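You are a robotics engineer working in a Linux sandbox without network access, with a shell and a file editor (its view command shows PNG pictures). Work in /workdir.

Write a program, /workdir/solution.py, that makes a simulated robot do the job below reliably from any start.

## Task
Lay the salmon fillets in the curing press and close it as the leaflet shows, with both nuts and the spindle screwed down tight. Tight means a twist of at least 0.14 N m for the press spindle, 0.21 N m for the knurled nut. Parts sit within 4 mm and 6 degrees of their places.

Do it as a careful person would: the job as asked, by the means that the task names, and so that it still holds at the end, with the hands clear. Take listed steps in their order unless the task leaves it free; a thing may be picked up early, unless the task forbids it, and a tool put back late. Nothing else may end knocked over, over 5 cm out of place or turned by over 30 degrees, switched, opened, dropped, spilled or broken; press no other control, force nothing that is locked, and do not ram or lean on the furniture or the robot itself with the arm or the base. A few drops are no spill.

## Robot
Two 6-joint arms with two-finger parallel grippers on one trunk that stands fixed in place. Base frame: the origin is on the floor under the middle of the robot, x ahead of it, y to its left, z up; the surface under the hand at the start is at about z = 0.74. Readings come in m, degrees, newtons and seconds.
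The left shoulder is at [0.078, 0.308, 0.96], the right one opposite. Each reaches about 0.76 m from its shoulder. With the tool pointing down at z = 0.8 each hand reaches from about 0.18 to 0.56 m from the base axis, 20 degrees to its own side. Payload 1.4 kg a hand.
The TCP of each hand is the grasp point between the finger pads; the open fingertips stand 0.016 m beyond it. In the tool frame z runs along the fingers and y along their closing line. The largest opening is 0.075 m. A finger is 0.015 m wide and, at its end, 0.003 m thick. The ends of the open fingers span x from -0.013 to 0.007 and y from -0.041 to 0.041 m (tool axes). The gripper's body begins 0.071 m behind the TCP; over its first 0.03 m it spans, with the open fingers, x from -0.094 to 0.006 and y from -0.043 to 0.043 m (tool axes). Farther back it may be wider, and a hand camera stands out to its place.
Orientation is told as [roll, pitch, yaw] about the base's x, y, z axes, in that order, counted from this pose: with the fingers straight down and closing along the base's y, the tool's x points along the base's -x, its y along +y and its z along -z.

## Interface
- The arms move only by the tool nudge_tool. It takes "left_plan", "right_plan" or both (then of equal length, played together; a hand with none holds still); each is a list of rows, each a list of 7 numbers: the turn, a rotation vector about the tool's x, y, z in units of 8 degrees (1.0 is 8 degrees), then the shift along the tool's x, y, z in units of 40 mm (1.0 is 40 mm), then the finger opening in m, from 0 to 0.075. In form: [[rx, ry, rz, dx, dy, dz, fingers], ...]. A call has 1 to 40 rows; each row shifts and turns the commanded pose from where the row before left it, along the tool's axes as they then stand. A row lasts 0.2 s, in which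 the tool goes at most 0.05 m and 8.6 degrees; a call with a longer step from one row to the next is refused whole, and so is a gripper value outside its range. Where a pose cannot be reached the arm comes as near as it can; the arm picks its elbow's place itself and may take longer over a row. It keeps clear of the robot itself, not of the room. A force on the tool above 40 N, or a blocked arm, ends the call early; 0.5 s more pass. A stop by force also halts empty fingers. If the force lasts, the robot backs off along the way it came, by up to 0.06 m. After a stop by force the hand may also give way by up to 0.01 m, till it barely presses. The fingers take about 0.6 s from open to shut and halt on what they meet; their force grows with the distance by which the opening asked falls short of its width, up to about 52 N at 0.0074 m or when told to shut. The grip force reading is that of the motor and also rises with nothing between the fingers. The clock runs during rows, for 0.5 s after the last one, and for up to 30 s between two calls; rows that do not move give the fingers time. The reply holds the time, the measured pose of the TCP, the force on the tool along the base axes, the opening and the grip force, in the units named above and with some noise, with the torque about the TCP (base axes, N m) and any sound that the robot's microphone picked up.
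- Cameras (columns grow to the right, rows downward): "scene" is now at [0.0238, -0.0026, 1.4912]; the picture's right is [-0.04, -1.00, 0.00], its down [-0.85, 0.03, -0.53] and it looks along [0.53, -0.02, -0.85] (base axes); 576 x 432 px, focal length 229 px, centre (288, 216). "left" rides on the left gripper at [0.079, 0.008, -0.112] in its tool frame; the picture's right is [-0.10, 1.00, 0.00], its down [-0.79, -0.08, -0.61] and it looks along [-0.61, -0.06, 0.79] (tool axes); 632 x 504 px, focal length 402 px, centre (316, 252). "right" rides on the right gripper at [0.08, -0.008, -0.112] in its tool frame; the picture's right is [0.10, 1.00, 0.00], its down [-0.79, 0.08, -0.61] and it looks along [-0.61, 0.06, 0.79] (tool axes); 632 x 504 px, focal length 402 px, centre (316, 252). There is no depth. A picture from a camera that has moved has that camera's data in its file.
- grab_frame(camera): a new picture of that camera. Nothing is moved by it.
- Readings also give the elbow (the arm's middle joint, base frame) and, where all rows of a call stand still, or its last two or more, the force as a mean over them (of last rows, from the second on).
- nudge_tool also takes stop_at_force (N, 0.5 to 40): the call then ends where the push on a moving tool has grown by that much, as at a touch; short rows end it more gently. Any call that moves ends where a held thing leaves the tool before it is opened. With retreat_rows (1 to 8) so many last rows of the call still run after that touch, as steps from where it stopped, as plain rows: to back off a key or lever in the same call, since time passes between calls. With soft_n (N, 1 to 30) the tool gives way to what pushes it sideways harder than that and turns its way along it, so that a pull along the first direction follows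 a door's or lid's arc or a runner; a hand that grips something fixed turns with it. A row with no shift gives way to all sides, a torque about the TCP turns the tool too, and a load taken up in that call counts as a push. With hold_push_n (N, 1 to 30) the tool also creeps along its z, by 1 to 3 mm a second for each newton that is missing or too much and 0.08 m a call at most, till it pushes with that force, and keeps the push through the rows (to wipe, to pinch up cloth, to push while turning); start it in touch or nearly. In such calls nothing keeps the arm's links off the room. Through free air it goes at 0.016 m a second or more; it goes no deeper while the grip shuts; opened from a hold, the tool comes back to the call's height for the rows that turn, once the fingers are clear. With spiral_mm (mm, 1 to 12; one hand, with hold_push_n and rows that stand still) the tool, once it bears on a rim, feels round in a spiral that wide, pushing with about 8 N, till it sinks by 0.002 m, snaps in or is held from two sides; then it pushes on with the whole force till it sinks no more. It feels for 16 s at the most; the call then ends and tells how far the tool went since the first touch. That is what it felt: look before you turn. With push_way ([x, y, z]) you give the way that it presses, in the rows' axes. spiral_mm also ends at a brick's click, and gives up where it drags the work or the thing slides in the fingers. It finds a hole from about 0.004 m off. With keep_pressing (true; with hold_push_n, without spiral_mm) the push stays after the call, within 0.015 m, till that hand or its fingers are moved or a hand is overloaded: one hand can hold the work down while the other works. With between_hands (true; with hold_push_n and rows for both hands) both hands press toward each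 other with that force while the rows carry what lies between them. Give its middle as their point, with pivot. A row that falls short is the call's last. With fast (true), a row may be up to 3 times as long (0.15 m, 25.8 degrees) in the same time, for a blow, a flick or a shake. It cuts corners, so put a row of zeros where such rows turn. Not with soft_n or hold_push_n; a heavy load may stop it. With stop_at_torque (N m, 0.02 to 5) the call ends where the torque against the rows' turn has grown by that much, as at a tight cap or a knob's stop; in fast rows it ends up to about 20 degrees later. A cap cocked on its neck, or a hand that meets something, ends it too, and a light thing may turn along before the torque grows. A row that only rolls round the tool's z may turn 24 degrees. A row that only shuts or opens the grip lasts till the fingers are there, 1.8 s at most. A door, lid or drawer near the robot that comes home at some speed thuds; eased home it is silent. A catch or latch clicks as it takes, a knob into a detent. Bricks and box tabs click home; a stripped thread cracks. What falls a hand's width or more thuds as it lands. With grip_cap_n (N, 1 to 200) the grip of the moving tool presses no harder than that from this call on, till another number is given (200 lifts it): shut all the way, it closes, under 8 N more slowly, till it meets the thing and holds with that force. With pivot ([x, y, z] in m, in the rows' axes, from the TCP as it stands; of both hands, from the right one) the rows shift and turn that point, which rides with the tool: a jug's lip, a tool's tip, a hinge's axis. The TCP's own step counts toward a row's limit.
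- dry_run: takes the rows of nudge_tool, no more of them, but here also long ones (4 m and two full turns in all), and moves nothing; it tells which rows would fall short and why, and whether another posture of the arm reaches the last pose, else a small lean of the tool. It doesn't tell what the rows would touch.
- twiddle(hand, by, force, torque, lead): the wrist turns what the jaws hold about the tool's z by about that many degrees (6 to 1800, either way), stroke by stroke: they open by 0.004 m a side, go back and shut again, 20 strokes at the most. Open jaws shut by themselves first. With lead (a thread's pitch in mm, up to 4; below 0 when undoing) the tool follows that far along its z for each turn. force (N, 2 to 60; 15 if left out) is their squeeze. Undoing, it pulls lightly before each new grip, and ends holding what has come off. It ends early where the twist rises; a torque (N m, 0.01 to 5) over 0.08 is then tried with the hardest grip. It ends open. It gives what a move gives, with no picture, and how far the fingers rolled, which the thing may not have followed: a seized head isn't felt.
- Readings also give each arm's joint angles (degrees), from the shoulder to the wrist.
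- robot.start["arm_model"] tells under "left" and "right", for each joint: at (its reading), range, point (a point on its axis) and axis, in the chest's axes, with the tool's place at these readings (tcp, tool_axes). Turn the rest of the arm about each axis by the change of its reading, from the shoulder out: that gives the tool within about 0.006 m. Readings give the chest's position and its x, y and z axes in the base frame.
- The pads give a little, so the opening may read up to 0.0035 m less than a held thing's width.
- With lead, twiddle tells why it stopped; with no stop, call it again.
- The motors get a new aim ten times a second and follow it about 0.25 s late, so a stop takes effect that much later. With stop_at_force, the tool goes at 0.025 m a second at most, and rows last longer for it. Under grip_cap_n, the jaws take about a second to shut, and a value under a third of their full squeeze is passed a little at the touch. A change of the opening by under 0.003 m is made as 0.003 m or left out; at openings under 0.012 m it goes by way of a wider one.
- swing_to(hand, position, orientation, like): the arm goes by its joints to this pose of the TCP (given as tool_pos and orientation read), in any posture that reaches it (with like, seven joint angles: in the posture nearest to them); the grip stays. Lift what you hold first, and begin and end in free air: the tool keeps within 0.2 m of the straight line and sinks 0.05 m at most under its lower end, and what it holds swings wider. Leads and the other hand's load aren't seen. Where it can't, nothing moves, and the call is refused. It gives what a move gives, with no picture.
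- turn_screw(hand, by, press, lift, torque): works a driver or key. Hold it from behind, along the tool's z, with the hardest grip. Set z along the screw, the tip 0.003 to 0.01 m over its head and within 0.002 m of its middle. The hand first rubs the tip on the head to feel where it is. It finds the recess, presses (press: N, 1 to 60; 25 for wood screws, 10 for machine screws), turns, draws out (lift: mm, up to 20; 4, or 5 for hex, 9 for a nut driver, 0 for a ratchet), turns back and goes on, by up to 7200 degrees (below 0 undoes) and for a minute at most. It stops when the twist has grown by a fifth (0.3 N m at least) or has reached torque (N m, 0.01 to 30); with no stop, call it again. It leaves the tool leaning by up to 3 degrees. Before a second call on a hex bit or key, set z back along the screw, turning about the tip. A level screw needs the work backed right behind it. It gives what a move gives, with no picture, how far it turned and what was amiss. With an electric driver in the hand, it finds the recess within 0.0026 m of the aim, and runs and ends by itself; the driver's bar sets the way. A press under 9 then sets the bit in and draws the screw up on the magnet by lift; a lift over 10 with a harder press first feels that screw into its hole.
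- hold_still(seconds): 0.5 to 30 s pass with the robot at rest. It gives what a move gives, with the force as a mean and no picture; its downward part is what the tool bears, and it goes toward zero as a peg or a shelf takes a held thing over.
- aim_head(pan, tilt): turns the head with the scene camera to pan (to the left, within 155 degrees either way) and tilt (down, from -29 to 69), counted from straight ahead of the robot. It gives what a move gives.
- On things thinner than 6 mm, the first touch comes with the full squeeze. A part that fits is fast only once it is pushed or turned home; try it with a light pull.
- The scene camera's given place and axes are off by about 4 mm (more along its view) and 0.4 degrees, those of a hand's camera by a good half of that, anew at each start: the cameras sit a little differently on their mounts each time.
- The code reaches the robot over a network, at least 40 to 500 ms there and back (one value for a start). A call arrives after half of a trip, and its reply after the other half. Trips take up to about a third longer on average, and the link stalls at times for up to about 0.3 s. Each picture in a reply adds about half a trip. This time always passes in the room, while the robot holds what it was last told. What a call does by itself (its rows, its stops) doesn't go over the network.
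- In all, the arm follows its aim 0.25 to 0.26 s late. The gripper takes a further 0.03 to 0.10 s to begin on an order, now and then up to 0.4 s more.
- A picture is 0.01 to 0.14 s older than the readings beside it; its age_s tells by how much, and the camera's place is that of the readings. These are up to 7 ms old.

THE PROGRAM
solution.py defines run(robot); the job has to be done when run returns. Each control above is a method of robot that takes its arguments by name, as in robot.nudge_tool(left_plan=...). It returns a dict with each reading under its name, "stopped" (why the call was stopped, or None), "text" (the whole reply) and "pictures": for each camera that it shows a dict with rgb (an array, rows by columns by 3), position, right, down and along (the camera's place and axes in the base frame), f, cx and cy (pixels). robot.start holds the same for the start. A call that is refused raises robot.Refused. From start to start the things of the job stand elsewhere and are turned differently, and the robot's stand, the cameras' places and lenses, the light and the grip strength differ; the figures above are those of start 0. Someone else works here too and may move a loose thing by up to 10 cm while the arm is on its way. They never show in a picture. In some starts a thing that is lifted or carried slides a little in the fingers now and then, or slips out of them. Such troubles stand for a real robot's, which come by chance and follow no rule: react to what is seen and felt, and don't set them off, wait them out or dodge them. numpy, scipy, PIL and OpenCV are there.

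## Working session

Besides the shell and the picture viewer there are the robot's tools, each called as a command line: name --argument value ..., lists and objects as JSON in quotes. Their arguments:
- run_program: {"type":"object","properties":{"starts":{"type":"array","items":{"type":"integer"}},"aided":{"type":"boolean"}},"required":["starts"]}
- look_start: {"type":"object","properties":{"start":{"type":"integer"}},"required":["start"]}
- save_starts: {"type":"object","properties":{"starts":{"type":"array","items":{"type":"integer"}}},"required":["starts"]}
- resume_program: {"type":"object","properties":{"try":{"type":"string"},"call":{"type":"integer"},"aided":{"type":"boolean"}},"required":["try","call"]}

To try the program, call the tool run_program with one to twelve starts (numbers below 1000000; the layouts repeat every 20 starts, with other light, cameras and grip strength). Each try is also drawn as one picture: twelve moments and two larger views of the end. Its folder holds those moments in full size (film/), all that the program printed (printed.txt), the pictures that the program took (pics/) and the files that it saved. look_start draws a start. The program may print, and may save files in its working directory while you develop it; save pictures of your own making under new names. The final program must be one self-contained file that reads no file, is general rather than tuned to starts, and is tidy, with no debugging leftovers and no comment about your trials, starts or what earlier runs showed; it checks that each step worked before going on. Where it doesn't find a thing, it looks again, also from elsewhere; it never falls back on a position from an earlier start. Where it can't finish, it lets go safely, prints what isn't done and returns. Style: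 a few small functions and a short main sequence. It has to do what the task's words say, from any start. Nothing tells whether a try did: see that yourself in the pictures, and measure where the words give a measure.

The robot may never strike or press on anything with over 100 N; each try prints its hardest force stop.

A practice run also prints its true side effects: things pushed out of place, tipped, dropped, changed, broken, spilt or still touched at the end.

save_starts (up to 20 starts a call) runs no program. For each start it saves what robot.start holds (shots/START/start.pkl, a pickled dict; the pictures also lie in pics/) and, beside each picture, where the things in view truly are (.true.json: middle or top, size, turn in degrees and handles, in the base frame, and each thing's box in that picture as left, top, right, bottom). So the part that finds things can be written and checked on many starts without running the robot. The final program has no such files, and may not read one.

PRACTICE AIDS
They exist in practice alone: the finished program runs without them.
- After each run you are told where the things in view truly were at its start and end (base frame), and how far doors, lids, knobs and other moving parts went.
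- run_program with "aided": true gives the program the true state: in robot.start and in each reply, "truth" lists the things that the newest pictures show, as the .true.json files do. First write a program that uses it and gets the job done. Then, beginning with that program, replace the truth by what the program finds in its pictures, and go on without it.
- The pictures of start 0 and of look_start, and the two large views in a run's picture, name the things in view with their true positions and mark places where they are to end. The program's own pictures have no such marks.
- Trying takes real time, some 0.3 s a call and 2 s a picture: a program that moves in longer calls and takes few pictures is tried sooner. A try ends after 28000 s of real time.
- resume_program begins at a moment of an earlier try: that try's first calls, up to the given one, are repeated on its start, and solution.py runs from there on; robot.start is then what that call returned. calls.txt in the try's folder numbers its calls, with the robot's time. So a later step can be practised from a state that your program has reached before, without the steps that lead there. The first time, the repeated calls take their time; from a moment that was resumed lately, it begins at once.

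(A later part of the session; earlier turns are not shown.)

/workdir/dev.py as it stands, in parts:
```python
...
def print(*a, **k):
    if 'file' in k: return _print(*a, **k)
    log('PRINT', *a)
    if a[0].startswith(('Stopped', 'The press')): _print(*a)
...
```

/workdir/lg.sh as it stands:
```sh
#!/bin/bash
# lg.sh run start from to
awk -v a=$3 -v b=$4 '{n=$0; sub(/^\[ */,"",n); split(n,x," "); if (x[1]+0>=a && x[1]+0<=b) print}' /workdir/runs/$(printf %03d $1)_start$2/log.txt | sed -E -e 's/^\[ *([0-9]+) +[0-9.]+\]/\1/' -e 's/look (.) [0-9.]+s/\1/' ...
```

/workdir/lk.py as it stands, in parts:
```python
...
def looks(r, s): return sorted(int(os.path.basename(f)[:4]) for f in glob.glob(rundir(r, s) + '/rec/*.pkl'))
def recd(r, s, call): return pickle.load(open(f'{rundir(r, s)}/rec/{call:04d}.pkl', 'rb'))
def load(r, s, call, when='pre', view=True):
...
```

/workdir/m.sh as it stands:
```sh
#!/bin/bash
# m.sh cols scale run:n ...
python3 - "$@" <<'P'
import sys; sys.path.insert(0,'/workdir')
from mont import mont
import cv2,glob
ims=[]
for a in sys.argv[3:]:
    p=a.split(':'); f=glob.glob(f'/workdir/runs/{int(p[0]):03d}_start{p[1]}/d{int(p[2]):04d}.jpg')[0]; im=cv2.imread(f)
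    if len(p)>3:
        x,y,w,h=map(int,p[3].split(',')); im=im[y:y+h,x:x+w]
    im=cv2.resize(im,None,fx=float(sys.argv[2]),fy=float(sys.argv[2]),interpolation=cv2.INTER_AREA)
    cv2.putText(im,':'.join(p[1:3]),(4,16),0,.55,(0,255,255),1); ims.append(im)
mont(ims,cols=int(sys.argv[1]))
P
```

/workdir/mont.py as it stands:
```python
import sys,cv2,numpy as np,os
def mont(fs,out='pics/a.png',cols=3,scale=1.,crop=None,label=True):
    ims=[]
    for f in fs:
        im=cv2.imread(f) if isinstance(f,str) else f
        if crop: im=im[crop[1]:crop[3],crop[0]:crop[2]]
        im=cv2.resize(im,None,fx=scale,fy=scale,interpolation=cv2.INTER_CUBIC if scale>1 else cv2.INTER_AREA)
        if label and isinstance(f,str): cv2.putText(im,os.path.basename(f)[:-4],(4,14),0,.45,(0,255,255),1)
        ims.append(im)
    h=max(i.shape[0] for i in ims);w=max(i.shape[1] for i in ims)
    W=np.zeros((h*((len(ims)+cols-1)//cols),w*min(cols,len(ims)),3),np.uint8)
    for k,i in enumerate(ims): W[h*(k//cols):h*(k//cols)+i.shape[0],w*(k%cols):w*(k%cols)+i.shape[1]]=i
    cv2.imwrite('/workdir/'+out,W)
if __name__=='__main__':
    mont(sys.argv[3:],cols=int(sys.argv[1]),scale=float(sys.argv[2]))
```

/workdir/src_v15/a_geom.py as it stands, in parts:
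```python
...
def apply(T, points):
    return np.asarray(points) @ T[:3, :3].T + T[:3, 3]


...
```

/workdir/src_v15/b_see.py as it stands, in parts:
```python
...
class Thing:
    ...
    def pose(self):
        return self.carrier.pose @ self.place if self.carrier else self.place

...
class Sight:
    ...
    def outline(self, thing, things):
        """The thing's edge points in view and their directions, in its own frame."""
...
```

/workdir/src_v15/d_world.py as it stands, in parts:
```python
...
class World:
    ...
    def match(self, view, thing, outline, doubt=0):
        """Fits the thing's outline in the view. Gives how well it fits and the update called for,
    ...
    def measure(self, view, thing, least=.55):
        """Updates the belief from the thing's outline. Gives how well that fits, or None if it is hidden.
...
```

```bash
cd /workdir && ./lg.sh 46 229 1055 1092 | cut -c1-230; ./m.sh 2 1 46:224:1379 46:224:1382; cat lk.py
```

```text
1056 r w47.0 spindl 0.88 err[1 1 0] tilt 2/2 inhand [64.8 1.1 15.2] off [-2.3 2 32 ] turn -29.7 lean 2.2
1057 l w74.8 spindl 0.85 err[-1 -0 0] tilt 2/2 inhand [65 0.9 14.3] off [-3.4 3.1 32 ] turn -29.6 lean 1.7
1059 trim [3.2 3.3 4 ]5.2 -> [-0.3 0.2 -2.2]1.4 2 calls
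1060 r w47.0 spindl 0.84 err[1 1 1] tilt 1/1 inhand [64.9 0.7 14.9] off [1.4 -1 38 ] turn -29.6 lean 1.1
1061 l w74.8 spindl 0.95 err[-0 -0 2] tilt 1/1 inhand [65 0.5 14.1] off [-0.1 0.4 38.3] turn -29.7 lean 1.5
1063 r w47.0 spindl 0.80 err[0 -0 1] tilt 1/0 inhand [64.9 1.2 14.9] off [-0.6 0.8 25.8] turn -29.9 lean 0.7
1064 l w74.8 spindl 0.88 err[0 -0 1] tilt 1/0 inhand [64.9 1 14.5] off [-1 1.2 25.9] turn -30.0 lean 0.6
1065 trim [1.2 1 0.1]1.6 -> [-0.6 -0.1 -1.9]1.2 1 calls
1066 creep [-0.6 -0.1 -12.9] went [1.8 1.2 -7.2] F [-3.4 -3.4 -0.2] -> [0.8 2.7 -0.3]
1067 r w47.0 spindl 0.85 err[-0 1 1] tilt 0/1 inhand [65.1 0.9 14.8] off [2.4 -3 20.6] turn 29.7 lean 0.4
1068 l w74.8 spindl 0.83 err[-1 1 1] tilt 1/1 inhand [65.2 0.9 13.6] off [1.6 -1.6 20.6] turn 29.5 lean 0.6
1070 r w47.0 spindl 0.81 err[0 0 1] tilt 0/1 inhand [65.1 1 14.4] off [0.4 -0 25.7] turn 30.0 lean 0.3
1071 l w74.8 spindl 0.94 err[-0 -0 1] tilt 1/1 inhand [65.2 0.8 13.9] off [-0.3 0.5 25.8] turn -30.0 lean 0.5
1072 creep [0.5 0.3 -10.8] went [1.2 -0 -11.4] F [3.5 3.5 -1.7] -> [1.6 2.5 -0.1]
1073 r w47.0 spindl 0.85 err[-1 0 1] tilt 1/2 inhand [65.3 1 14.1] off [-0.3 -0.4 14.5] turn 30.0 lean 1.4
1074 l w74.8 spindl 0.94 err[-1 1 1] tilt 2/2 inhand [65.3 1 14.1] off [-0 -0.5 14.4] turn -29.9 lean 1.5
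1076 r w47.0 spindl 0.92 err[-1 0 -1] tilt 0/0 inhand [65.8 0.8 14.4] off [-0.7 -0.1 0.9] turn 29.8 lean 0.3
1077 l w74.8 spindl 0.70 err[-19 -11 -1] tilt 0/0 inhand [65.8 0.9 14 ] off [-12.8 17.2 0.9] turn 28.0 lean 0.1 | low: cap0.2 rack0.2
1081 l w74.8 spindl 0.95 err[-15 -10 0] tilt 0/0 off [-11.5 13.4 0.1] turn 27.6 lean 0.3 | low: dish0.4
1084 view r spindl dist 0.28 az -171 el 52 3s
1088 r w75.0 spindl 0.98 err[-8 -2 2] tilt 2/0 off [-3.1 7.5 1.5] turn 28.9 lean 1.7 | low: collar0.3 collar0.4
1088 PRINT press spindle: the press spindle has moved
1088 view r spindl dist 0.27 az -128 el 36 3s
1090 r w75.0 spindl 0.93 err[-6 -2 1] tilt 0/0 off [-3 4.5 1 ] turn 28.9 lean 0.2 | low: plate0.5
1090 NOT SEATED spindl [-3 4.5 1 ] turn 28.9 lean 0.2
1090 TAKE spindl [465.6 61.9 869.4] left cost 0.2 w47 lean 0 tilt 20 swing 0 open 69 at [0 0 67.5]
"""loads a recorded look into a cell of the current source"""
from lib import *
class _R:
    def __init__(s): s.start = pickle.load(open('/workdir/shots/0/start.pkl', 'rb'))
_CELL = Cell(_R()); _C = {}
def picfile(run, call):
    if run not in _C:
        calls = [int(l.split()[0]) for l in open(run + '/calls_full.txt') if l[0].isdigit() and l.split()[1] == 'grab_frame']
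        fs = sorted(glob.glob(run + '/pics/*.png'), key=lambda f: int(os.path.basename(f).split('_')[0]))
        _C[run] = dict(zip(calls[::-1], fs[::-1]))
    return _C[run][call]
def rundir(r, s): return f'/workdir/runs/{r:03d}_start{s}'
def looks(r, s): return sorted(int(os.path.basename(f)[:4]) for f in glob.glob(rundir(r, s) + '/rec/*.pkl'))
def recd(r, s, call): return pickle.load(open(f'{rundir(r, s)}/rec/{call:04d}.pkl', 'rb'))
def load(r, s, call, when='pre', view=True):
    R = recd(r, s, call); st = R[when]; cell = _CELL; w = cell.world
    w.belief.cov = R['pre']['cov'].astype(float); cell.head.error, cell.head.told, cell.head.white = st['head']; w.rim = st['rim']
    for a, d in zip(cell.arms, st['arms']):
        a.__dict__.update(d); a.error = a.error.copy(); a.load = None if d['load'] is None else cell.stock[d['load']]
        if r <= 33:
            e = a.error; L = a.links(a.q); old = shift(*e[10:13]) @ a.stance() @ a.links(a.q + np.degrees(e[:6] + np.r_[0, e[6:10] * a.weight(L, a.axes(L)), 0]))[6] @ twist(e[16:])
            e[16:] = 0; e[16:] = untwist(inv(a.tool) @ old)
    car = {None: None, 'left': cell.arms[0], 'right': cell.arms[1], 'base': cell.base}
    for t, (p, c, _) in zip(cell.stock, st['things']): t.place, t.carrier = p.copy(), car[c]
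    w.things = [t for t, x in zip(cell.stock, st['things']) if x[2]]
    arm = car[R['arm']]
    if not view: return cell, arm, None, R
    if os.path.isdir(rundir(r, s) + '/pics'):
        f = picfile(rundir(r, s), call)
        v = View(dict({k: np.array(v) if isinstance(v, list) else v for k, v in json.load(open(f[:-3] + 'json')).items()}, rgb=cv2.imread(f)[..., ::-1].copy()), arm)
    else:
        im = cv2.imread(f'{rundir(r, s)}/d{call:04d}.jpg'); d = im.astype(int) - cv2.medianBlur(im, 7); b, g, rr = d.transpose(2, 0, 1)
        m = ((g - (b + rr) / 2 > 18) | (rr - (b + g) / 2 > 18)).astype(np.uint8)
        im = cv2.inpaint(im, cv2.dilate(m, np.ones((3, 3))), 2, cv2.INPAINT_TELEA)
        im = cv2.resize(im, None, fx=.5, fy=.5, interpolation=cv2.INTER_CUBIC); T = arm.links(R['post']['arms'][cell.arms.index(arm)]['q'])[6] @ MOUNTS[arm.name]
        p = dict(pickle.load(open(f'/workdir/shots/{s % 20}/start.pkl', 'rb'))['pictures'][arm.name], rgb=im[..., ::-1].copy(), position=T[:3, 3], right=T[:3, 0], down=T[:3, 1], along=T[:3, 2])
        v = View(p, arm)
    arm.mask_hand(v); arm.other.mask_hand(v)
    return cell, arm, v, R
def crop(v, things, t, S=4, pad=25, dots=True):
    im = overlay(v, things, S, only=[t]) if dots else cv2.resize(v.rgb[..., ::-1], None, fx=S, fy=S, interpolation=cv2.INTER_CUBIC)
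    u = v.project(apply(t.pose, t.kind.skin)); a = np.clip(u.min(0) - pad, 0, [632, 504]).astype(int) * S; b = np.clip(u.max(0) + pad, 0, [632, 504]).astype(int) * S
    return im[a[1]:b[1], a[0]:b[0]]
def tile(v, things, t, N=360):
    u = v.project(apply(t.pose, t.kind.skin)); m = (u.min(0) + u.max(0)) / 2; k = N / (np.ptp(u, axis=0).max() + 24)
    im = cv2.warpAffine(v.rgb[..., ::-1], np.array([[k, 0, N / 2 - k * m[0]], [0, k, N / 2 - k * m[1]]]), (N, N), flags=cv2.INTER_CUBIC)
    for p in v.project(apply(t.pose, v.outline(t, things)[0])): cv2.circle(im, tuple(((p - m) * k + N / 2).round().astype(int).tolist()), 1, (0, 255, 0), -1)
    return im
```

View /workdir/pics/a.png

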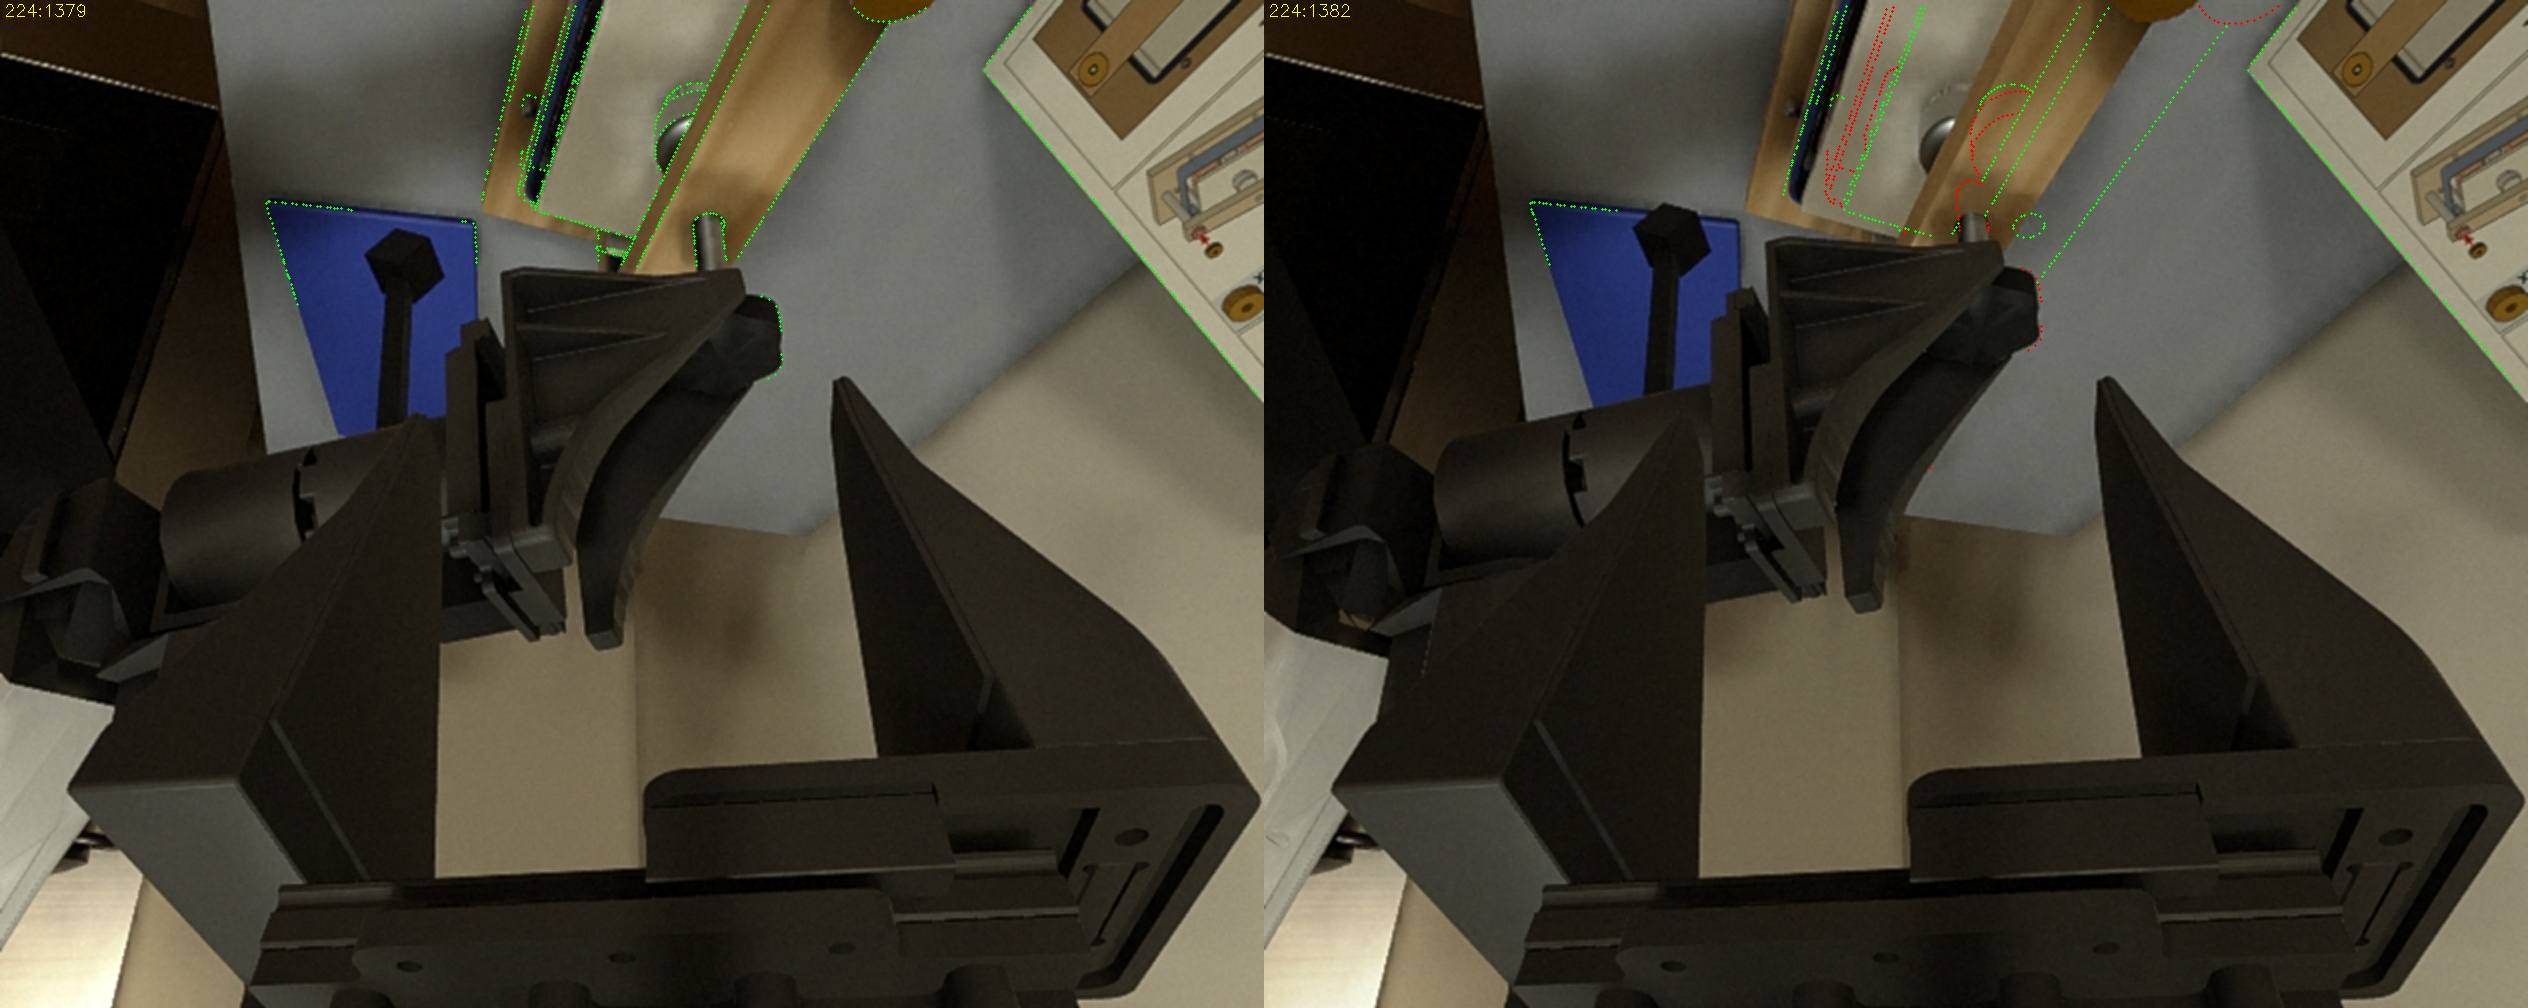

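```bash
cd /workdir && cat src/b_see*
```

```text
# ---------------------------------------------------------------- what is believed, and how surely

class Belief:
    """The joint covariance of everything that is estimated. Each node corrects itself by a slice of the state."""

    def __init__(self):
        self.nodes, self.cov = [], np.zeros((0, 0))

    def add(self, node, sigma):
        node.at = np.arange(len(sigma)) + len(self.cov)
        self.cov = np.pad(self.cov, (0, len(sigma)))
        self.nodes.append(node)
        self.loosen(node.at, sigma)

    def loosen(self, at, sigma, keep=0.):
        """Keeps only a share of what is known about these states."""
        self.cov[at] *= keep
        self.cov[:, at] *= keep
        self.cov[at, at] += (1 - keep ** 2) * np.square(sigma)

    def reset(self, node, sigma, axes=np.eye(3)):
        """Forgets what was known of a pose; its doubt is now sigma along these axes."""
        self.loosen(node.at, np.zeros(6))
        A = adjoint(frame(axes))
        self.cov[np.ix_(node.at, node.at)] = A @ np.diag(sigma ** 2) @ A.T

    def widen(self, node, sigma):
        self.cov[node.at, node.at] += sigma ** 2

    def gain(self, H, info):
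        return self.cov @ H.T @ inv(np.eye(6) + info @ H @ self.cov @ H.T)

    def fuse(self, H, info, evidence):
        gain = self.gain(H, info)
        step = gain @ evidence
        for node in self.nodes:
            node.correct(step[node.at])
        self.cov -= gain @ info @ H @ self.cov
        self.cov = (self.cov + self.cov.T) / 2


class Thing:
    """A part. Its place counts from its carrier: the hand that holds it, or the base once it is in the press.
    To get at it, the fingers may brush light parts aside by its brush."""

    def __init__(self, kind, place=shift(z=-1), carrier=None):
        self.kind, self.place, self.carrier = kind, place, carrier
        self.fallen, self.catches, self.brush = False, [], 0

    @property
    def held(self):
        return isinstance(self.carrier, Chain)

    @property
    def pose(self):
        return self.carrier.pose @ self.place if self.carrier else self.place

    def sensitivity(self):
        return adjoint(self.pose)

    def correct(self, step):
        self.place = self.place @ twist(step)


class Head:
    """The scene camera."""
    SIGMA = spread((4, 4, 7), .4)

    def __init__(self, belief):
        self.name, self.error, self.told, self.white = 'scene', np.zeros(6), np.eye(4), None
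        belief.add(self, self.SIGMA)

    @property
    def camera(self):
        return self.told @ twist(self.error)

    def take_place(self, told):
        self.told = told

    def sensitivity(self):
        return adjoint(self.camera)

    def correct(self, step):
        self.error += step


# ---------------------------------------------------------------- pictures

# The share of an outline that lies on edges, the error of its pose, and what the picture tells of that error.
Fit = collections.namedtuple('Fit', 'share error info evidence')


def crowd(pixels):
    """How closely points lie together in a picture."""
    return np.exp(-(KDTree(pixels).query(pixels, 8)[0] / 5) ** 2).sum()


class Sight:
    """What the camera of an arm or of the head has in view."""

    def __init__(self, picture, owner):
        self.owner, self.f, self.centre = owner, picture['f'], np.array([picture['cx'], picture['cy']]) - .5
        self.free = np.pad(np.ones(np.array(picture['rgb'].shape[:2]) - 6, np.uint8), 3)

    def pixels(self, points):
        """Where points in the camera's frame show."""
        return points[..., :2] / np.maximum(points[..., 2:], .01) * self.f + self.centre

    def project(self, points):
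        """Where points of the room show."""
        return self.pixels(apply(inv(self.owner.camera), points))

    def sample(self, image, pixels):
        x, y = (np.clip(np.round(pixels[..., i]).astype(int), 0, image.shape[1 - i] - 1) for i in (0, 1))
        return image[y, x]

    def cover(self, points):
        """Masks a convex body, given in the camera's frame."""
        hull = cv2.convexHull(np.round(self.pixels(points)).astype(np.int32))
        cv2.fillConvexPoly(self.free, hull, 0)
        cv2.polylines(self.free, [hull], True, 0, 6)

    def visible(self, points, things):
        """Which points of the room are in plain view."""
        camera = self.owner.camera
        local = apply(inv(camera), points)
        k = np.flatnonzero((local[:, 2] > .03) & (self.sample(self.free, self.pixels(local)) > 0))
        for thing in things:
            if len(k):
                back = inv(thing.pose)
                k = k[~thing.kind.hides(apply(back, camera[:3, 3]), apply(back, points[k]))]
        return k

    def outline(self, thing, things):
        """The thing's edge points in view and their directions, in its own frame."""
        pose, rows = thing.pose, thing.kind.edges
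        C = inv(self.owner.camera) @ pose
        points, along, n1, n2 = (rows[:, i:i + 3] for i in (0, 3, 6, 9))
        rays = inv(C)[:3, 3] - points
        first, second = (rays * n1).sum(1) > 0, (rays * n2).sum(1) > 0
        out = np.where((first == second)[:, None], n1 + n2, np.cross(along, rays))
        out *= (np.sign((out * (n1 + n2)).sum(1)) / (norm(out, axis=1) + 1e-9))[:, None]
        points = points + out * rows[:, 13:]
        k = np.flatnonzero(np.where(rows[:, 12] > 0, first != second, first | second))
        cells = np.round(self.pixels(apply(C, points[k])) / 2.5).astype(int) @ [1, 9999]
        k = k[np.unique(cells, return_index=True)[1]]
        if thing.kind is SPINDLE:
            k = k[~thing.kind.hides(inv(C)[:3, 3], (points + .0042 * out - rays * (points[:, 2:] > .048))[k])]
        k = k[self.visible(apply(pose, points[k]), [t for t in things if t is not thing or not rows[0, 12]])]
        return points[k], along[k]

    def trace(self, points, along, C):
        """Pixels, normals, and how the edges move along their normals as the thing shifts and turns."""
        local = apply(C, points)
        pixels = self.pixels(local)
        tangent = self.pixels(local + 1e-4 * along @ C[:3, :3].T) - pixels
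        n = tangent[:, ::-1] * [1, -1] / (norm(tangent, axis=1, keepdims=True) + 1e-9)
        g = self.f / local[:, 2:] * np.c_[n, -(n * local[:, :2]).sum(1) / local[:, 2]] @ C[:3, :3]
        return pixels, n, np.c_[g, np.cross(points, g)]

    def promise(self, thing, things):
        """What a picture from here would tell of the thing's pose."""
        points, along = self.outline(thing, things)
        J = self.trace(points, along, inv(self.owner.camera) @ thing.pose)[2]
        return J.T @ J * self.trust(thing, len(points))

    def trust(self, thing, count):
        """The weight of an outline point. Neighbours err alike, so many of them tell no more than a dozen."""
        blur = thing.kind.rough / 1000 * self.f / norm(thing.pose[:3, 3] - self.owner.camera[:3, 3])
        return 12 / max(count, 40) / (.1 + blur ** 2)


class View(Sight):
    """A picture."""

    def __init__(self, picture, owner):
        super().__init__(picture, owner)
        self.rgb, self.tints = picture['rgb'], None
        U, _, V = np.linalg.svd(np.c_[picture['right'], picture['down'], picture['along']])
        owner.take_place(frame(U @ V, picture['position']))
        smooth = cv2.GaussianBlur(self.rgb.astype(np.float32) + 25, (0, 0), .8)
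        grey = smooth.mean(2, keepdims=True)
        self.image = grey + 2 * (smooth - grey)
        gx, gy = (cv2.Sobel(self.image, cv2.CV_32F, *o, scale=.125) / grey for o in ((1, 0), (0, 1)))
        xx, xy, yy = (gx * gx).mean(2), (gx * gy).mean(2), (gy * gy).mean(2)
        size = np.sqrt(xx + yy) + 1e-6
        self.noise = 1.3 * np.percentile(size * grey[..., 0], 40)
        self.grain = np.dstack([xx - yy, 2 * xy]) / (size * (size + .03))[..., None]

    def blank(self, image, things):
        """The image with the hand and these things wiped out."""
        image = image * self.free
        for thing in things:
            local = apply(inv(self.owner.camera) @ thing.pose, skin_of(thing.kind.body, .02))
            if (local[:, 2] > .03).any():
                cv2.fillConvexPoly(image, cv2.convexHull(self.pixels(local[local[:, 2] > .03]).round().astype(np.int32)), 0)
        return image

    def edges(self, pixels, n, reach):
        """The offset along n to the likeliest edge, and its contrast beyond the picture's noise."""
        d = np.arange(-reach - 1, reach + 1.01, .5)
        line = pixels[:, None] + n[:, None] * d[:, None]
        profile = sum(cv2.remap(self.image, (line + o * n[:, None, ::-1] * [1, -1]).astype(np.float32), None,
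                                cv2.INTER_LINEAR, borderMode=cv2.BORDER_REPLICATE) for o in (-1, 0, 1))
        slope = np.sqrt(((profile[:, 2:] - profile[:, :-2]) ** 2).mean(2))
        peak = (slope[:, 1:-1] >= slope[:, 2:]) & (slope[:, 1:-1] > slope[:, :-2])
        contrast = peak * np.maximum(slope[:, 1:-1] - 3 * self.noise, 0) / profile[:, 2:-2].mean(2)
        i, j = np.arange(len(n)), (np.sqrt(contrast) * np.exp(-(d[2:-2] / reach) ** 2)).argmax(1)
        a, b, c = slope[i, j], slope[i, j + 1], slope[i, j + 2]
        offset = d[j + 2] + .25 * (a - c) / np.minimum(a - 2 * b + c, -1e-9) * peak[i, j]
        return offset, contrast[i, j] * self.sample(self.free, pixels)

    def slide(self, points, along, C, cov, reach):
        """Tries likely poses and shifts in the picture; gives the pixels where the outline lies best on edges."""
        grain = cv2.GaussianBlur(self.grain * self.free[..., None], (0, 0), .8 + reach / 40)
        grain = np.pad(grain, ((reach, reach), (reach, reach), (0, 0)))
        middle = self.pixels(apply(C, points)).mean(0)
        far = np.hypot(*np.ogrid[-reach:reach + 1, -reach:reach + 1]) / reach
        draws = np.random.default_rng(0).multivariate_normal(np.zeros(6), cov, min(reach, 40), check_valid='ignore')
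        best = (-np.inf, None)
        for error in [np.zeros(6), *draws]:
            pixels, n, _ = self.trace(points, along, C @ twist(error))
            pixels += middle - pixels.mean(0)
            k = np.flatnonzero(self.sample(self.free, pixels))[::1 + len(n) // 150]
            score = np.zeros(far.shape)
            for (x, y), (a, b) in zip(np.round(pixels[k]).astype(int), n[k]):
                score += grain[y:y + 2 * reach + 1, x:x + 2 * reach + 1] @ np.float32([a * a - b * b, 2 * a * b])
            score = score / (len(k) + 1) - .06 * far ** 2
            if score.max() > best[0]:
                best = score.max(), pixels + np.unravel_index(score.argmax(), score.shape)[::-1] - reach
        return best[1]

    def refine(self, points, along, C, prior, error, reaches):
        """Draws the outline onto the nearest edges. Lines of it that fall together count only once."""
        for reach in reaches:
            pixels, n, J = self.trace(points, along, C @ twist(error))
            offset, contrast = self.edges(pixels, n, reach)
            weight = np.minimum(contrast / .06, 1) ** 2 / (1 + (offset / (.4 * reach)) ** 2) ** 2
            info = J.T @ (J * weight[:, None])
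            evidence = J.T @ (weight * offset) + info @ error
            error = solve(info + prior, evidence)
        alone = min(1, crowd(self.pixels(apply(C, points))) / crowd(pixels))
        return Fit(alone * np.mean(np.minimum(contrast / .03, 1) ** 2 * (abs(offset) < 1.2)), error, info, evidence)

    def fit(self, points, along, C, cov, thorough=False):
        """Fits an outline whose pose C is off by cov, from where it is and from where it slides to.
        A thorough fit also starts from four sides, as lines that run close together are easily mixed up."""
        prior, error = inv(cov), np.zeros(6)
        J = self.trace(points, along, C)[2]
        doubt = np.sqrt(((J @ cov) * J).sum(1).max())
        reaches = (8, 8, 6, 5, 4, 3, 3, 2, 2)[0 if doubt > 8 else 3 if doubt > 3 else 5:]
        fits = [self.refine(points, along, C, prior, error, reaches)]
        if doubt > 1.2 and fits[0].share < .93:
            goal = self.slide(points, along, C, cov, int(min(3 * doubt + 2, 90)))
            for _ in range(3):
                pixels, n, J = self.trace(points, along, C @ twist(error))
                error = error + solve(J.T @ J + prior, J.T @ ((goal - pixels) * n).sum(1) - prior @ error)
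            fits.append(self.refine(points, along, C, prior, error, reaches))
        if thorough and doubt > 3:
            fits += [self.refine(points, along, C, prior, side * cov[i] / cov[i, i] ** .5, reaches[-5:])
                     for i in (0, 1) for side in ENDS]
        return max(fits, key=lambda fit: fit.share - .003 * fit.error @ prior @ fit.error)
```

```bash
cd /workdir && cat > w1.py <<'EOF'
from lk import *
import sys
for r, s, c in [(46,224,1379),(46,224,1382),(46,229,1074),(46,229,1077)]:
    cell, arm, v, R = load(r, s, c)
    w = cell.world; b0 = cell.base.pose.copy()
    worth = {thing: len(v.outline(thing, w.things)[0]) / thing.kind.rough ** .5 for thing in w.things}
    print(r, s, c, list(R.keys()))
    for t in sorted(worth, key=worth.get)[::-1]:
        if worth[t]:
            o = v.outline(t, w.things); sh0 = w.match(v, t, o)[0] if len(o[0]) >= 10 else None
            sh = w.measure(v, t)
            print('  ', t.kind.name, len(o[0]), round(worth[t]), sh0, sh, ((cell.base.pose - b0)[:3, 3] * 1000).round(1))
EOF
python3 w1.py; cat dev.py | head -120
```

```text
46 224 1379 ['pre', 'post', 'arm', 'sought', 'shares', 'truth']
   press beam 172 444 0.9935835056995885 0.9935835056995885 [-0.1  0.3 -0. ]
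   press plate 99 253 0.8352771317915308 0.8352771317915308 [-0.2  0.2 -0. ]
   press base 66 168 0.6960284550876122 0.6960284550876122 [-0.1  0.2 -0. ]
   curing dish 89 116 0.7475754985879108 0.7475754985879108 [-0.1  0.2 -0. ]
   thrust cap 30 85 0.796424 0.796424 [-0.1  0.3  0. ]
   drain rack 21 52 0.9000483 0.9000483 [-0.1  0.3  0. ]
   cutting board 54 50 0.9808761312578171 0.9808761312578171 [-0.1  0.4 -0. ]
   press spindle 27 43 0.962389988354399 0.962389988354399 [-0.1  0.4 -0. ]
   leaflet 102 42 0.9995034834039513 0.9995034834039513 [-0.1  0.4 -0. ]
   knurled nut 14 34 1.0 1.0 [-0.1  0.3 -0. ]
   salmon fillet 15 19 0.93333334 0.93333334 [-0.1  0.3 -0. ]
46 224 1382 ['pre', 'post', 'arm', 'sought', 'shares', 'truth']
   press beam 154 398 0.9857675976578925 0.9857675976578925 [-0.  0. -0.]
   press plate 97 253 0.867337867438875 0.867337867438875 [-0. -0. -0.]
   press base 63 163 0.6979204737182805 0.9047767 [19.2  4.3 -0. ]
   curing dish 94 115 0.00095072703 0.6380794245300951 [18.7  4.4 -0. ]
   thrust cap 36 83 0.34800106 0.34800106 [18.7  4.4 -0. ]
   leaflet 100 42 0.96 0.96 [18.   4.2 -0. ]
   knurled nut 18 36 0.05760838705647217 0.05760838705647217 [18.   4.2 -0. ]
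   cutting board 34 31 0.9684456363217618 0.9684456363217618 [16.8  2.4 -0. ]
   press spindle 28 28 0.6429192464169754 0.6429192464169754 [17.   2.2 -0. ]
   salmon fillet 19 19 0.0029199229394925403 0.0029199229394925403 [17.   2.2 -0. ]
   drain rack 38 13 0.7782547 0.7782547 [12.6  2.1 -0. ]
46 229 1074 ['pre', 'post', 'arm', 'sought', 'shares', 'truth']
   press beam 176 454 0.9937351286827825 0.9937351286827825 [-0. -0. -0.]
   press plate 136 346 0.9512025097294786 0.9512025097294786 [-0.1  0.  -0. ]
   curing dish 146 188 0.9520548 0.9520548 [-0.1  0.  -0. ]
   press base 67 173 0.6861433013612043 0.6861433013612043 [-0.1  0.  -0. ]
   thrust cap 34 88 0.78645885 0.78645885 [-0.1  0.  -0. ]
   drain rack 27 77 0.8995438955304322 0.8995438955304322 [-0.1  0.  -0. ]
   knurled nut 21 54 0.9522600519689137 0.9522600519689137 [-0.1 -0.  -0. ]
   press spindle 33 51 0.93939394 0.939393937587738 [-0.1 -0.  -0. ]
   leaflet 104 42 1.0 1.0 [-0.1 -0.  -0. ]
   spindle block 17 31 0.9998863976515239 0.9998863976515239 [-0.1 -0.1  0. ]
   cutting board 31 28 0.9999212755867026 0.9999212755867026 [-0.1 -0.1  0. ]
46 229 1077 ['pre', 'post', 'arm', 'sought', 'shares', 'truth']
   press beam 165 426 0.9937805919882812 0.9937805919882812 [ 0. -0. -0.]
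   press plate 136 356 0.9644118664766207 0.9644118664766207 [-0.  0. -0.]
   curing dish 145 186 0.94482756 0.94482756 [-0. -0. -0.]
   press base 60 155 0.6164122129320451 0.8333333 [14.3  9.  -0. ]
   thrust cap 35 88 0.2224572487887944 0.2224572487887944 [14.3  9.  -0. ]
   spindle block 41 79 0.9266768477038309 0.9266768477038309 [16.3 11.1 -0. ]
   knurled nut 8 54 None None [16.3 11.1 -0. ]
   drain rack 10 52 0.19817777 0.19817777 [16.3 11.1 -0. ]
   leaflet 99 41 0.9984394125454383 0.9984394125454383 [16.6 11.3 -0. ]
   press spindle 30 36 0.70187104 0.7018710374832153 [16.8 11.9 -0. ]


# ======================= DEV HARNESS (not part of the final program)
import copyreg, pickle, os, time, traceback, glob, sys, types
np.set_printoptions(precision=1, suppress=True, linewidth=200)
KINDS = {k.name: k for k in list(globals().values()) if isinstance(k, Kind)}
class _Save(pickle.Pickler):
    def persistent_id(s, o):
        if isinstance(o, Kind): return ('kind', o.name)
        if isinstance(o, Spy): return ('robot', 0)
        if isinstance(o, Sight): return ('none', 0)
        if isinstance(o, type) and globals().get(o.__name__) is o and o.__module__ == Kind.__module__: return ('class', o.__name__)
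class _Load(pickle.Unpickler):
    def persistent_load(s, p): return {'kind': lambda n: KINDS[n], 'robot': lambda n: SPY, 'none': lambda n: None, 'class': lambda n: globals()[n]}[p[0]](p[1])
SPY = None
def log(*a):
    with open('log.txt', 'a') as f: print(f'[{SPY.calls:3d} {SPY.time:6.1f}]', *a, file=f)
class Spy:
    def __init__(s, r): s.r, s.calls, s.time, s.start, s.Refused, s.truth, s.reply, s.n = r, 0, r.start.get('time', 0), r.start, r.Refused, None, r.start, 0
    def __getattr__(s, name):
        def call(**kw):
            s.calls += 1
            r = getattr(s.r, name)(**kw); s.time = r.get('time', s.time); s.truth = r.get('truth') if name == 'grab_frame' else s.truth
            if name != 'grab_frame': s.reply = r
            if r.get('truth') and name != 'grab_frame':
                with open('truth.pkl', 'ab') as f: pickle.dump((s.calls, [f.name for f in traceback.extract_stack()[-14:-1]], [(x['name'], x['centre'], x['yaw'], x['tilt']) for x in r['truth']], {k: v for k, v in r.items() if k.startswith(('left_', 'right_'))}), f)
            for x in r.get('truth') or []:
                if x['name'] == 'press base':
                    now = (*x['centre'], x['yaw'])
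                    if s.__dict__.get('was', now) != now: log('   BASE MOVED', name, now)
                    s.was = now
            with open('calls_full.txt', 'a') as f: print(s.calls, name, {k: (len(v) if k.endswith('plan') else v) for k, v in kw.items()}, '\n   ', r['text'].replace('\n', ' | ')[:1500], file=f)
            extra = [l for l in r['text'].split('\n') if not l.startswith(('time', 'left_', 'right_', 'chest', 'head', 'left joints', 'right joints', 'stops so far'))] if name != 'grab_frame' else []
            if extra: log('   !', name, ' | '.join(extra)[:300])
            return r
        return call
def short(t): return t.kind.name.replace('press ', '').replace(' slice', '').split()[-1][:6]
def verr(cell, t):
    """error against the truth, relative to the base, mm"""
    T = SPY.truth or []; out = ''
    for x in T:
        if x['name'] == 'press base': cell.tbase = x
    if not hasattr(cell, 'tbase'): return ''
    b = cell.tbase; B = shift(b['centre'][0], b['centre'][1], TABLE) @ spin('z', b['yaw']); E = cell.base.pose
    if (B[:3, 0] @ E[:3, 0]) < 0: B = B @ spin('z', 180)
    c = apply(B @ inv(E) @ t.pose, [0, 0, t.kind.solids[:, 6].max() / 2]); d = [(c - x['centre'], x) for x in T if x['name'] == t.kind.name]
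    if not d: return ''
    e, x = min(d, key=lambda a: norm(a[0]))
    return f"err{(e * 1000).round(0)} tilt {lean(t.pose):.0f}/{x['tilt']}"
FOCUS = [None]
_look = Cell.look
def look(cell, arm, sought=None):
    t0 = time.process_time(); r = _look(cell, arm, sought); v = cell.last; SPY.n += 1
    im = cv2.resize(v.rgb[..., ::-1], None, fx=2, fy=2, interpolation=cv2.INTER_CUBIC)
    for t in cell.world.things:
        for u in v.project(apply(t.pose, v.outline(t, cell.world.things)[0])):
            cv2.circle(im, tuple(int(a) for a in np.round(u * 2 + .5)), 1, (0, 255, 0) if r.get(t, 0) > .55 else (0, 0, 255), -1)
    cv2.imwrite(f'd{SPY.calls:04d}.jpg', im)
    f = arm.load or arm.other.load or sought or FOCUS[0]
    log('look', arm.name[0], f'{time.process_time() - t0:.1f}s', f'w{arm.width * 1000:.1f}', *([short(f), f'{r.get(f, -1):.2f}', verr(cell, f)] if f else []),
        *(['inhand', f.place[:3, 3] * 1000] if f and f.held else []), *(['off', offset(TASK[0], f)] if f and TASK[0] and TASK[0].kind is f.kind and offset(TASK[0], f) else []), '| low:', *[f'{short(t)}{s:.1f}' for t, s in r.items() if s < .55])
    return r
Cell.look = look
_trim = Arm.trim
def trim(arm, goal, points, *within):
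    m = lambda: f"{arm.miss(goal, points).mean(0) * 1000 * [1, 1, 2]}{norm(arm.miss(goal, points), axis=1).max() * 1000:.1f}"
    c = SPY.calls; a = m(); _trim(arm, goal, points, *within)
    if SPY.calls > c: log('trim', a, '->', m(), SPY.calls - c, 'calls')
Arm.trim = trim
_take = take
def take(cell, thing, grip):
    FOCUS[0] = thing; G = inv(grip.site) @ grip.tool
    log('TAKE', short(thing), thing.pose[:3, 3] * 1000, grip.arm.name, 'ROUGH' * (grip.final is None), f'cost {grip.cost:.1f} w{grip.width * 1000:.0f} lean {lean(thing.pose):.0f} tilt {np.degrees(np.arctan2(-G[2, 0], -G[2, 2])):.0f} swing {np.degrees(np.arcsin(G[0, 1])):.0f} open {grip.opening * 1000:.0f} at', grip.site[:3, 3] * 1000)
    return _take(cell, thing, grip)
_creep = Arm.creep
def creep(arm, point, moves):
    a = apply(arm.tool, point); f = arm.force; _creep(arm, point, moves)
    log('creep', np.array(moves[-1]) * 1000, 'went', (apply(arm.tool, point) - a) * 1000, 'F', f, '->', arm.force)
Arm.creep = creep
_follow = Arm.follow
def follow(arm, path, step, touch=False, rest=3, degrees=7, **options):
    g = arm.gain; _follow(arm, path, step, touch, rest, degrees, **options)
    with open('lag.txt', 'a') as f: _print(SPY.calls, arm.name[0], int(touch), rest, f'{g:.2f}', *(path[-1] - arm.q).round(2), *((arm.links(path[-1])[6] - arm.links(arm.q)[6])[:3, 3] * 1000).round(2), *arm.q.round(0), *arm.force, file=f)
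Arm.follow = follow
_print = print
def print(*a, **k):
    if 'file' in k: return _print(*a, **k)
    log('PRINT', *a)
    if a[0].startswith(('Stopped', 'The press')): _print(*a)
_pull = choose_pull
def choose_pull(world, arms, thing):
    FOCUS[0] = thing; t0 = time.process_time(); r = _pull(world, arms, thing)
    log('PULL', short(thing), thing.pose[:3, 3] * 1000, r[0].name, 'catch', r[1][:3, 3] * 1000, 'q', r[0].joints(r[1]), 'legs', *[l[:2] * 1000 for l in np.diff(r[2], axis=0)], 'z', round((r[2][0][2] - TABLE) * 1000), f'{time.process_time() - t0:.0f}s'); return r
_spot = free_spot
def free_spot(world, arm, task):
    t0 = time.process_time(); T = _spot(world, arm, task); log('SPOT', T[:3, 3] * 1000, round(bearing(T)), 'lean', round(lean(T)), f'{time.process_time() - t0:.0f}s'); return T
TASK = [None]
def offset(task, thing):
    off = inv(task.goal()) @ thing.pose
    return f'{off[:3, 3] * 1000} turn {wrap(heading(off[:3, 0]), thing.kind.period or 1):.1f} lean {lean(off):.1f}' if norm(off[:3, 3]) < .07 else ''
_met = Task.met_by
def met_by(task, thing, *a):
    r = _met(task, thing, *a); TASK[0] = task
    if offset(task, thing): log('SEATED' if r else 'NOT SEATED', short(thing), offset(task, thing))
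    return r
Task.met_by = met_by
_install = install
def install(cell, task):
    was = task.thing; TASK[0] = task; r = _install(cell, task)
    if was is None: snap(cell, f'{8 - len(cell.layers)} {task.kind.name}')
    return r
_init, _survey, _leaflet, _run = Cell.__init__, Cell.survey, leaflet, run
def init(cell, robot): cell.__dict__.update(restore().__dict__) if SPY.time > 5 else _init(cell, robot)
def survey(cell):
    if SPY.time < 5: _survey(cell); snap(cell, 'survey')
def leaflet(cell):
    if SPY.time < 5: cell.layers = _leaflet(cell)
    cell.layers[:] = [l for l in cell.layers if not all(getattr(t, 'tight', 0) for t in l)]
    return cell.layers
Cell.__init__, Cell.survey = init, survey
```

```bash
cd /workdir && cat > w2.py <<'EOF'
from lk import *
import sys
for r in (44, 45, 46):
  for d in sorted(glob.glob(f'runs/{r:03d}_start*')):
    s = int(d.split('start')[1]); last = None
    for c in looks(r, s)[12:]:
        R = recd(r, s, c)
        a, b = R['pre']['things'][0][0], R['post']['things'][0][0]
        tb = [x for x in R['truth'] or [] if x['name'] == 'press base']
        now = (*tb[0]['centre'][:2], tb[0]['yaw']) if tb else last
        jump = norm(apply(a - b, [[.13, 0, 0], [-.13, 0, 0]]), axis=1).max() * 1000
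        if jump > 3: print(r, s, c, round(jump, 1), 'true', last, now)
        last = now
EOF
time python3 w2.py
```

```text
44 203 608 3.3 true (0.517, 0.052, -79.0) (0.517, 0.052, -79.0)
44 204 58 3.4 true (0.488, 0.038, -91.0) (0.488, 0.038, -91.0)
44 208 617 5.5 true (0.513, 0.095, -87.0) (0.513, 0.095, -87.0)
44 213 293 4.4 true (0.475, 0.05, -86.0) (0.475, 0.05, -86.0)
44 213 295 3.1 true (0.475, 0.05, -86.0) (0.475, 0.05, -86.0)
44 213 305 5.6 true (0.475, 0.05, -86.0) (0.475, 0.05, -86.0)
44 218 84 4.2 true (0.457, -0.06, -90.0) (0.457, -0.06, -90.0)
44 218 95 3.2 true (0.457, -0.06, -90.0) (0.457, -0.06, -90.0)
45 218 84 4.6 true (0.457, -0.06, -90.0) (0.457, -0.06, -90.0)
45 219 123 4.7 true (0.49, -0.013, -89.0) (0.49, -0.013, -89.0)
45 219 129 5.5 true (0.49, -0.013, -89.0) (0.49, -0.013, -89.0)
45 221 175 3.5 true (0.457, 0.04, -90.0) (0.457, 0.04, -90.0)
45 221 176 3.6 true (0.457, 0.04, -90.0) (0.457, 0.04, -90.0)
45 222 619 4.1 true (0.477, -0.056, -95.0) (0.477, -0.056, -95.0)
45 222 634 3.9 true (0.477, -0.056, -95.0) (0.477, -0.056, -95.0)
45 222 952 5.7 true (0.477, -0.056, -95.0) (0.477, -0.055, -95.0)
45 222 1099 4.3 true (0.475, -0.055, -94.0) (0.475, -0.055, -94.0)
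45 224 559 3.6 true (0.487, 0.036, -91.0) (0.487, 0.036, -91.0)
45 224 680 5.4 true (0.487, 0.036, -91.0) (0.487, 0.036, -91.0)
45 224 832 5.1 true (0.488, 0.036, -91.0) (0.488, 0.036, -91.0)
45 224 836 7.9 true (0.488, 0.036, -91.0) (0.488, 0.036, -91.0)
45 224 852 7.6 true (0.488, 0.036, -91.0) (0.488, 0.036, -91.0)
45 224 853 7.0 true (0.488, 0.036, -91.0) (0.488, 0.036, -91.0)
45 224 1121 10.9 true (0.488, 0.038, -91.0) (0.488, 0.038, -91.0)
45 226 552 3.6 true (0.54, 0.05, -90.0) (0.54, 0.05, -90.0)
45 226 750 3.2 true (0.539, 0.048, -90.0) (0.539, 0.048, -90.0)
45 226 759 3.4 true (0.539, 0.048, -90.0) (0.539, 0.048, -90.0)
46 224 1343 6.9 true (0.489, 0.04, -92.0) (0.489, 0.04, -92.0)
46 224 1382 22.7 true (0.489, 0.04, -92.0) (0.489, 0.04, -92.0)
46 224 1386 3.6 true (0.489, 0.04, -92.0) (0.489, 0.04, -92.0)
46 224 1393 6.4 true (0.489, 0.04, -92.0) (0.489, 0.04, -92.0)
46 224 1485 10.6 true (0.489, 0.04, -92.0) (0.489, 0.04, -92.0)
46 224 1516 3.7 true (0.489, 0.04, -92.0) (0.489, 0.04, -92.0)
46 224 1595 5.5 true (0.489, 0.04, -92.0) (0.489, 0.04, -92.0)
46 224 1598 4.7 true (0.489, 0.04, -92.0) (0.489, 0.04, -92.0)
46 224 1600 4.0 true (0.489, 0.04, -92.0) (0.489, 0.04, -92.0)
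46 224 1786 3.5 true (0.489, 0.04, -92.0) (0.489, 0.04, -92.0)
46 224 1859 5.0 true (0.489, 0.04, -92.0) (0.489, 0.04, -92.0)
46 224 1861 5.3 true (0.489, 0.04, -92.0) (0.489, 0.04, -92.0)
46 224 2060 3.1 true (0.489, 0.04, -92.0) (0.489, 0.04, -92.0)
46 229 1077 24.4 true (0.458, 0.056, -92.0) (0.458, 0.056, -92.0)
46 229 1081 3.3 true (0.458, 0.056, -92.0) (0.458, 0.056, -92.0)
46 229 1108 4.7 true (0.458, 0.056, -92.0) (0.458, 0.056, -92.0)
46 229 1111 3.0 true (0.458, 0.056, -92.0) (0.458, 0.056, -92.0)
46 229 1121 6.4 true (0.458, 0.056, -92.0) (0.458, 0.056, -92.0)
46 229 1124 3.2 true (0.458, 0.056, -92.0) (0.458, 0.056, -92.0)
46 229 1238 4.3 true (0.458, 0.056, -92.0) (0.458, 0.056, -92.0)
46 229 1272 4.9 true (0.458, 0.056, -92.0) (0.458, 0.056, -92.0)
46 229 1275 4.3 true (0.458, 0.056, -92.0) (0.458, 0.056, -92.0)
46 229 1296 3.0 true (0.458, 0.056, -92.0) (0.458, 0.056, -92.0)
46 229 1312 6.9 true (0.458, 0.056, -92.0) (0.458, 0.056, -92.0)
46 229 1323 3.0 true (0.458, 0.056, -92.0) (0.458, 0.056, -92.0)
46 229 1380 4.8 true (0.458, 0.056, -92.0) (0.458, 0.056, -92.0)
46 229 1404 3.1 true (0.458, 0.056, -92.0) (0.458, 0.056, -92.0)
46 229 1412 6.2 true (0.458, 0.056, -92.0) (0.458, 0.056, -92.0)
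46 229 1415 3.6 true (0.458, 0.056, -92.0) (0.458, 0.056, -92.0)
46 229 1417 3.2 true (0.458, 0.056, -92.0) (0.458, 0.056, -92.0)
46 229 1503 4.0 true (0.458, 0.056, -92.0) (0.458, 0.056, -92.0)
46 231 43 4.4 true (0.464, -0.065, -88.0) (0.464, -0.065, -88.0)
46 231 48 3.3 true (0.464, -0.065, -88.0) (0.464, -0.065, -88.0)
46 231 753 3.0 true (0.464, -0.064, -88.0) (0.464, -0.064, -88.0)
46 235 788 3.1 true (0.469, -0.001, -91.0) (0.469, -0.001, -91.0)
46 235 798 8.9 true (0.469, -0.001, -91.0) (0.469, -0.001, -91.0)
46 235 812 3.4 true (0.469, -0.001, -91.0) (0.469, -0.001, -91.0)
46 237 94 3.9 true (0.491, -0.016, -91.0) (0.491, -0.016, -91.0)
46 237 101 3.1 true (0.491, -0.016, -91.0) (0.491, -0.016, -91.0)
46 237 614 3.3 true (0.491, -0.016, -91.0) (0.491, -0.016, -91.0)
46 237 931 4.6 true (0.491, -0.016, -91.0) (0.491, -0.016, -91.0)
46 237 932 3.6 true (0.491, -0.016, -91.0) (0.491, -0.016, -91.0)
46 239 131 5.6 true (0.49, -0.014, -89.0) (0.49, -0.014, -89.0)
real	0m3.593s
user	0m1.993s
sys	0m0.:00s
```

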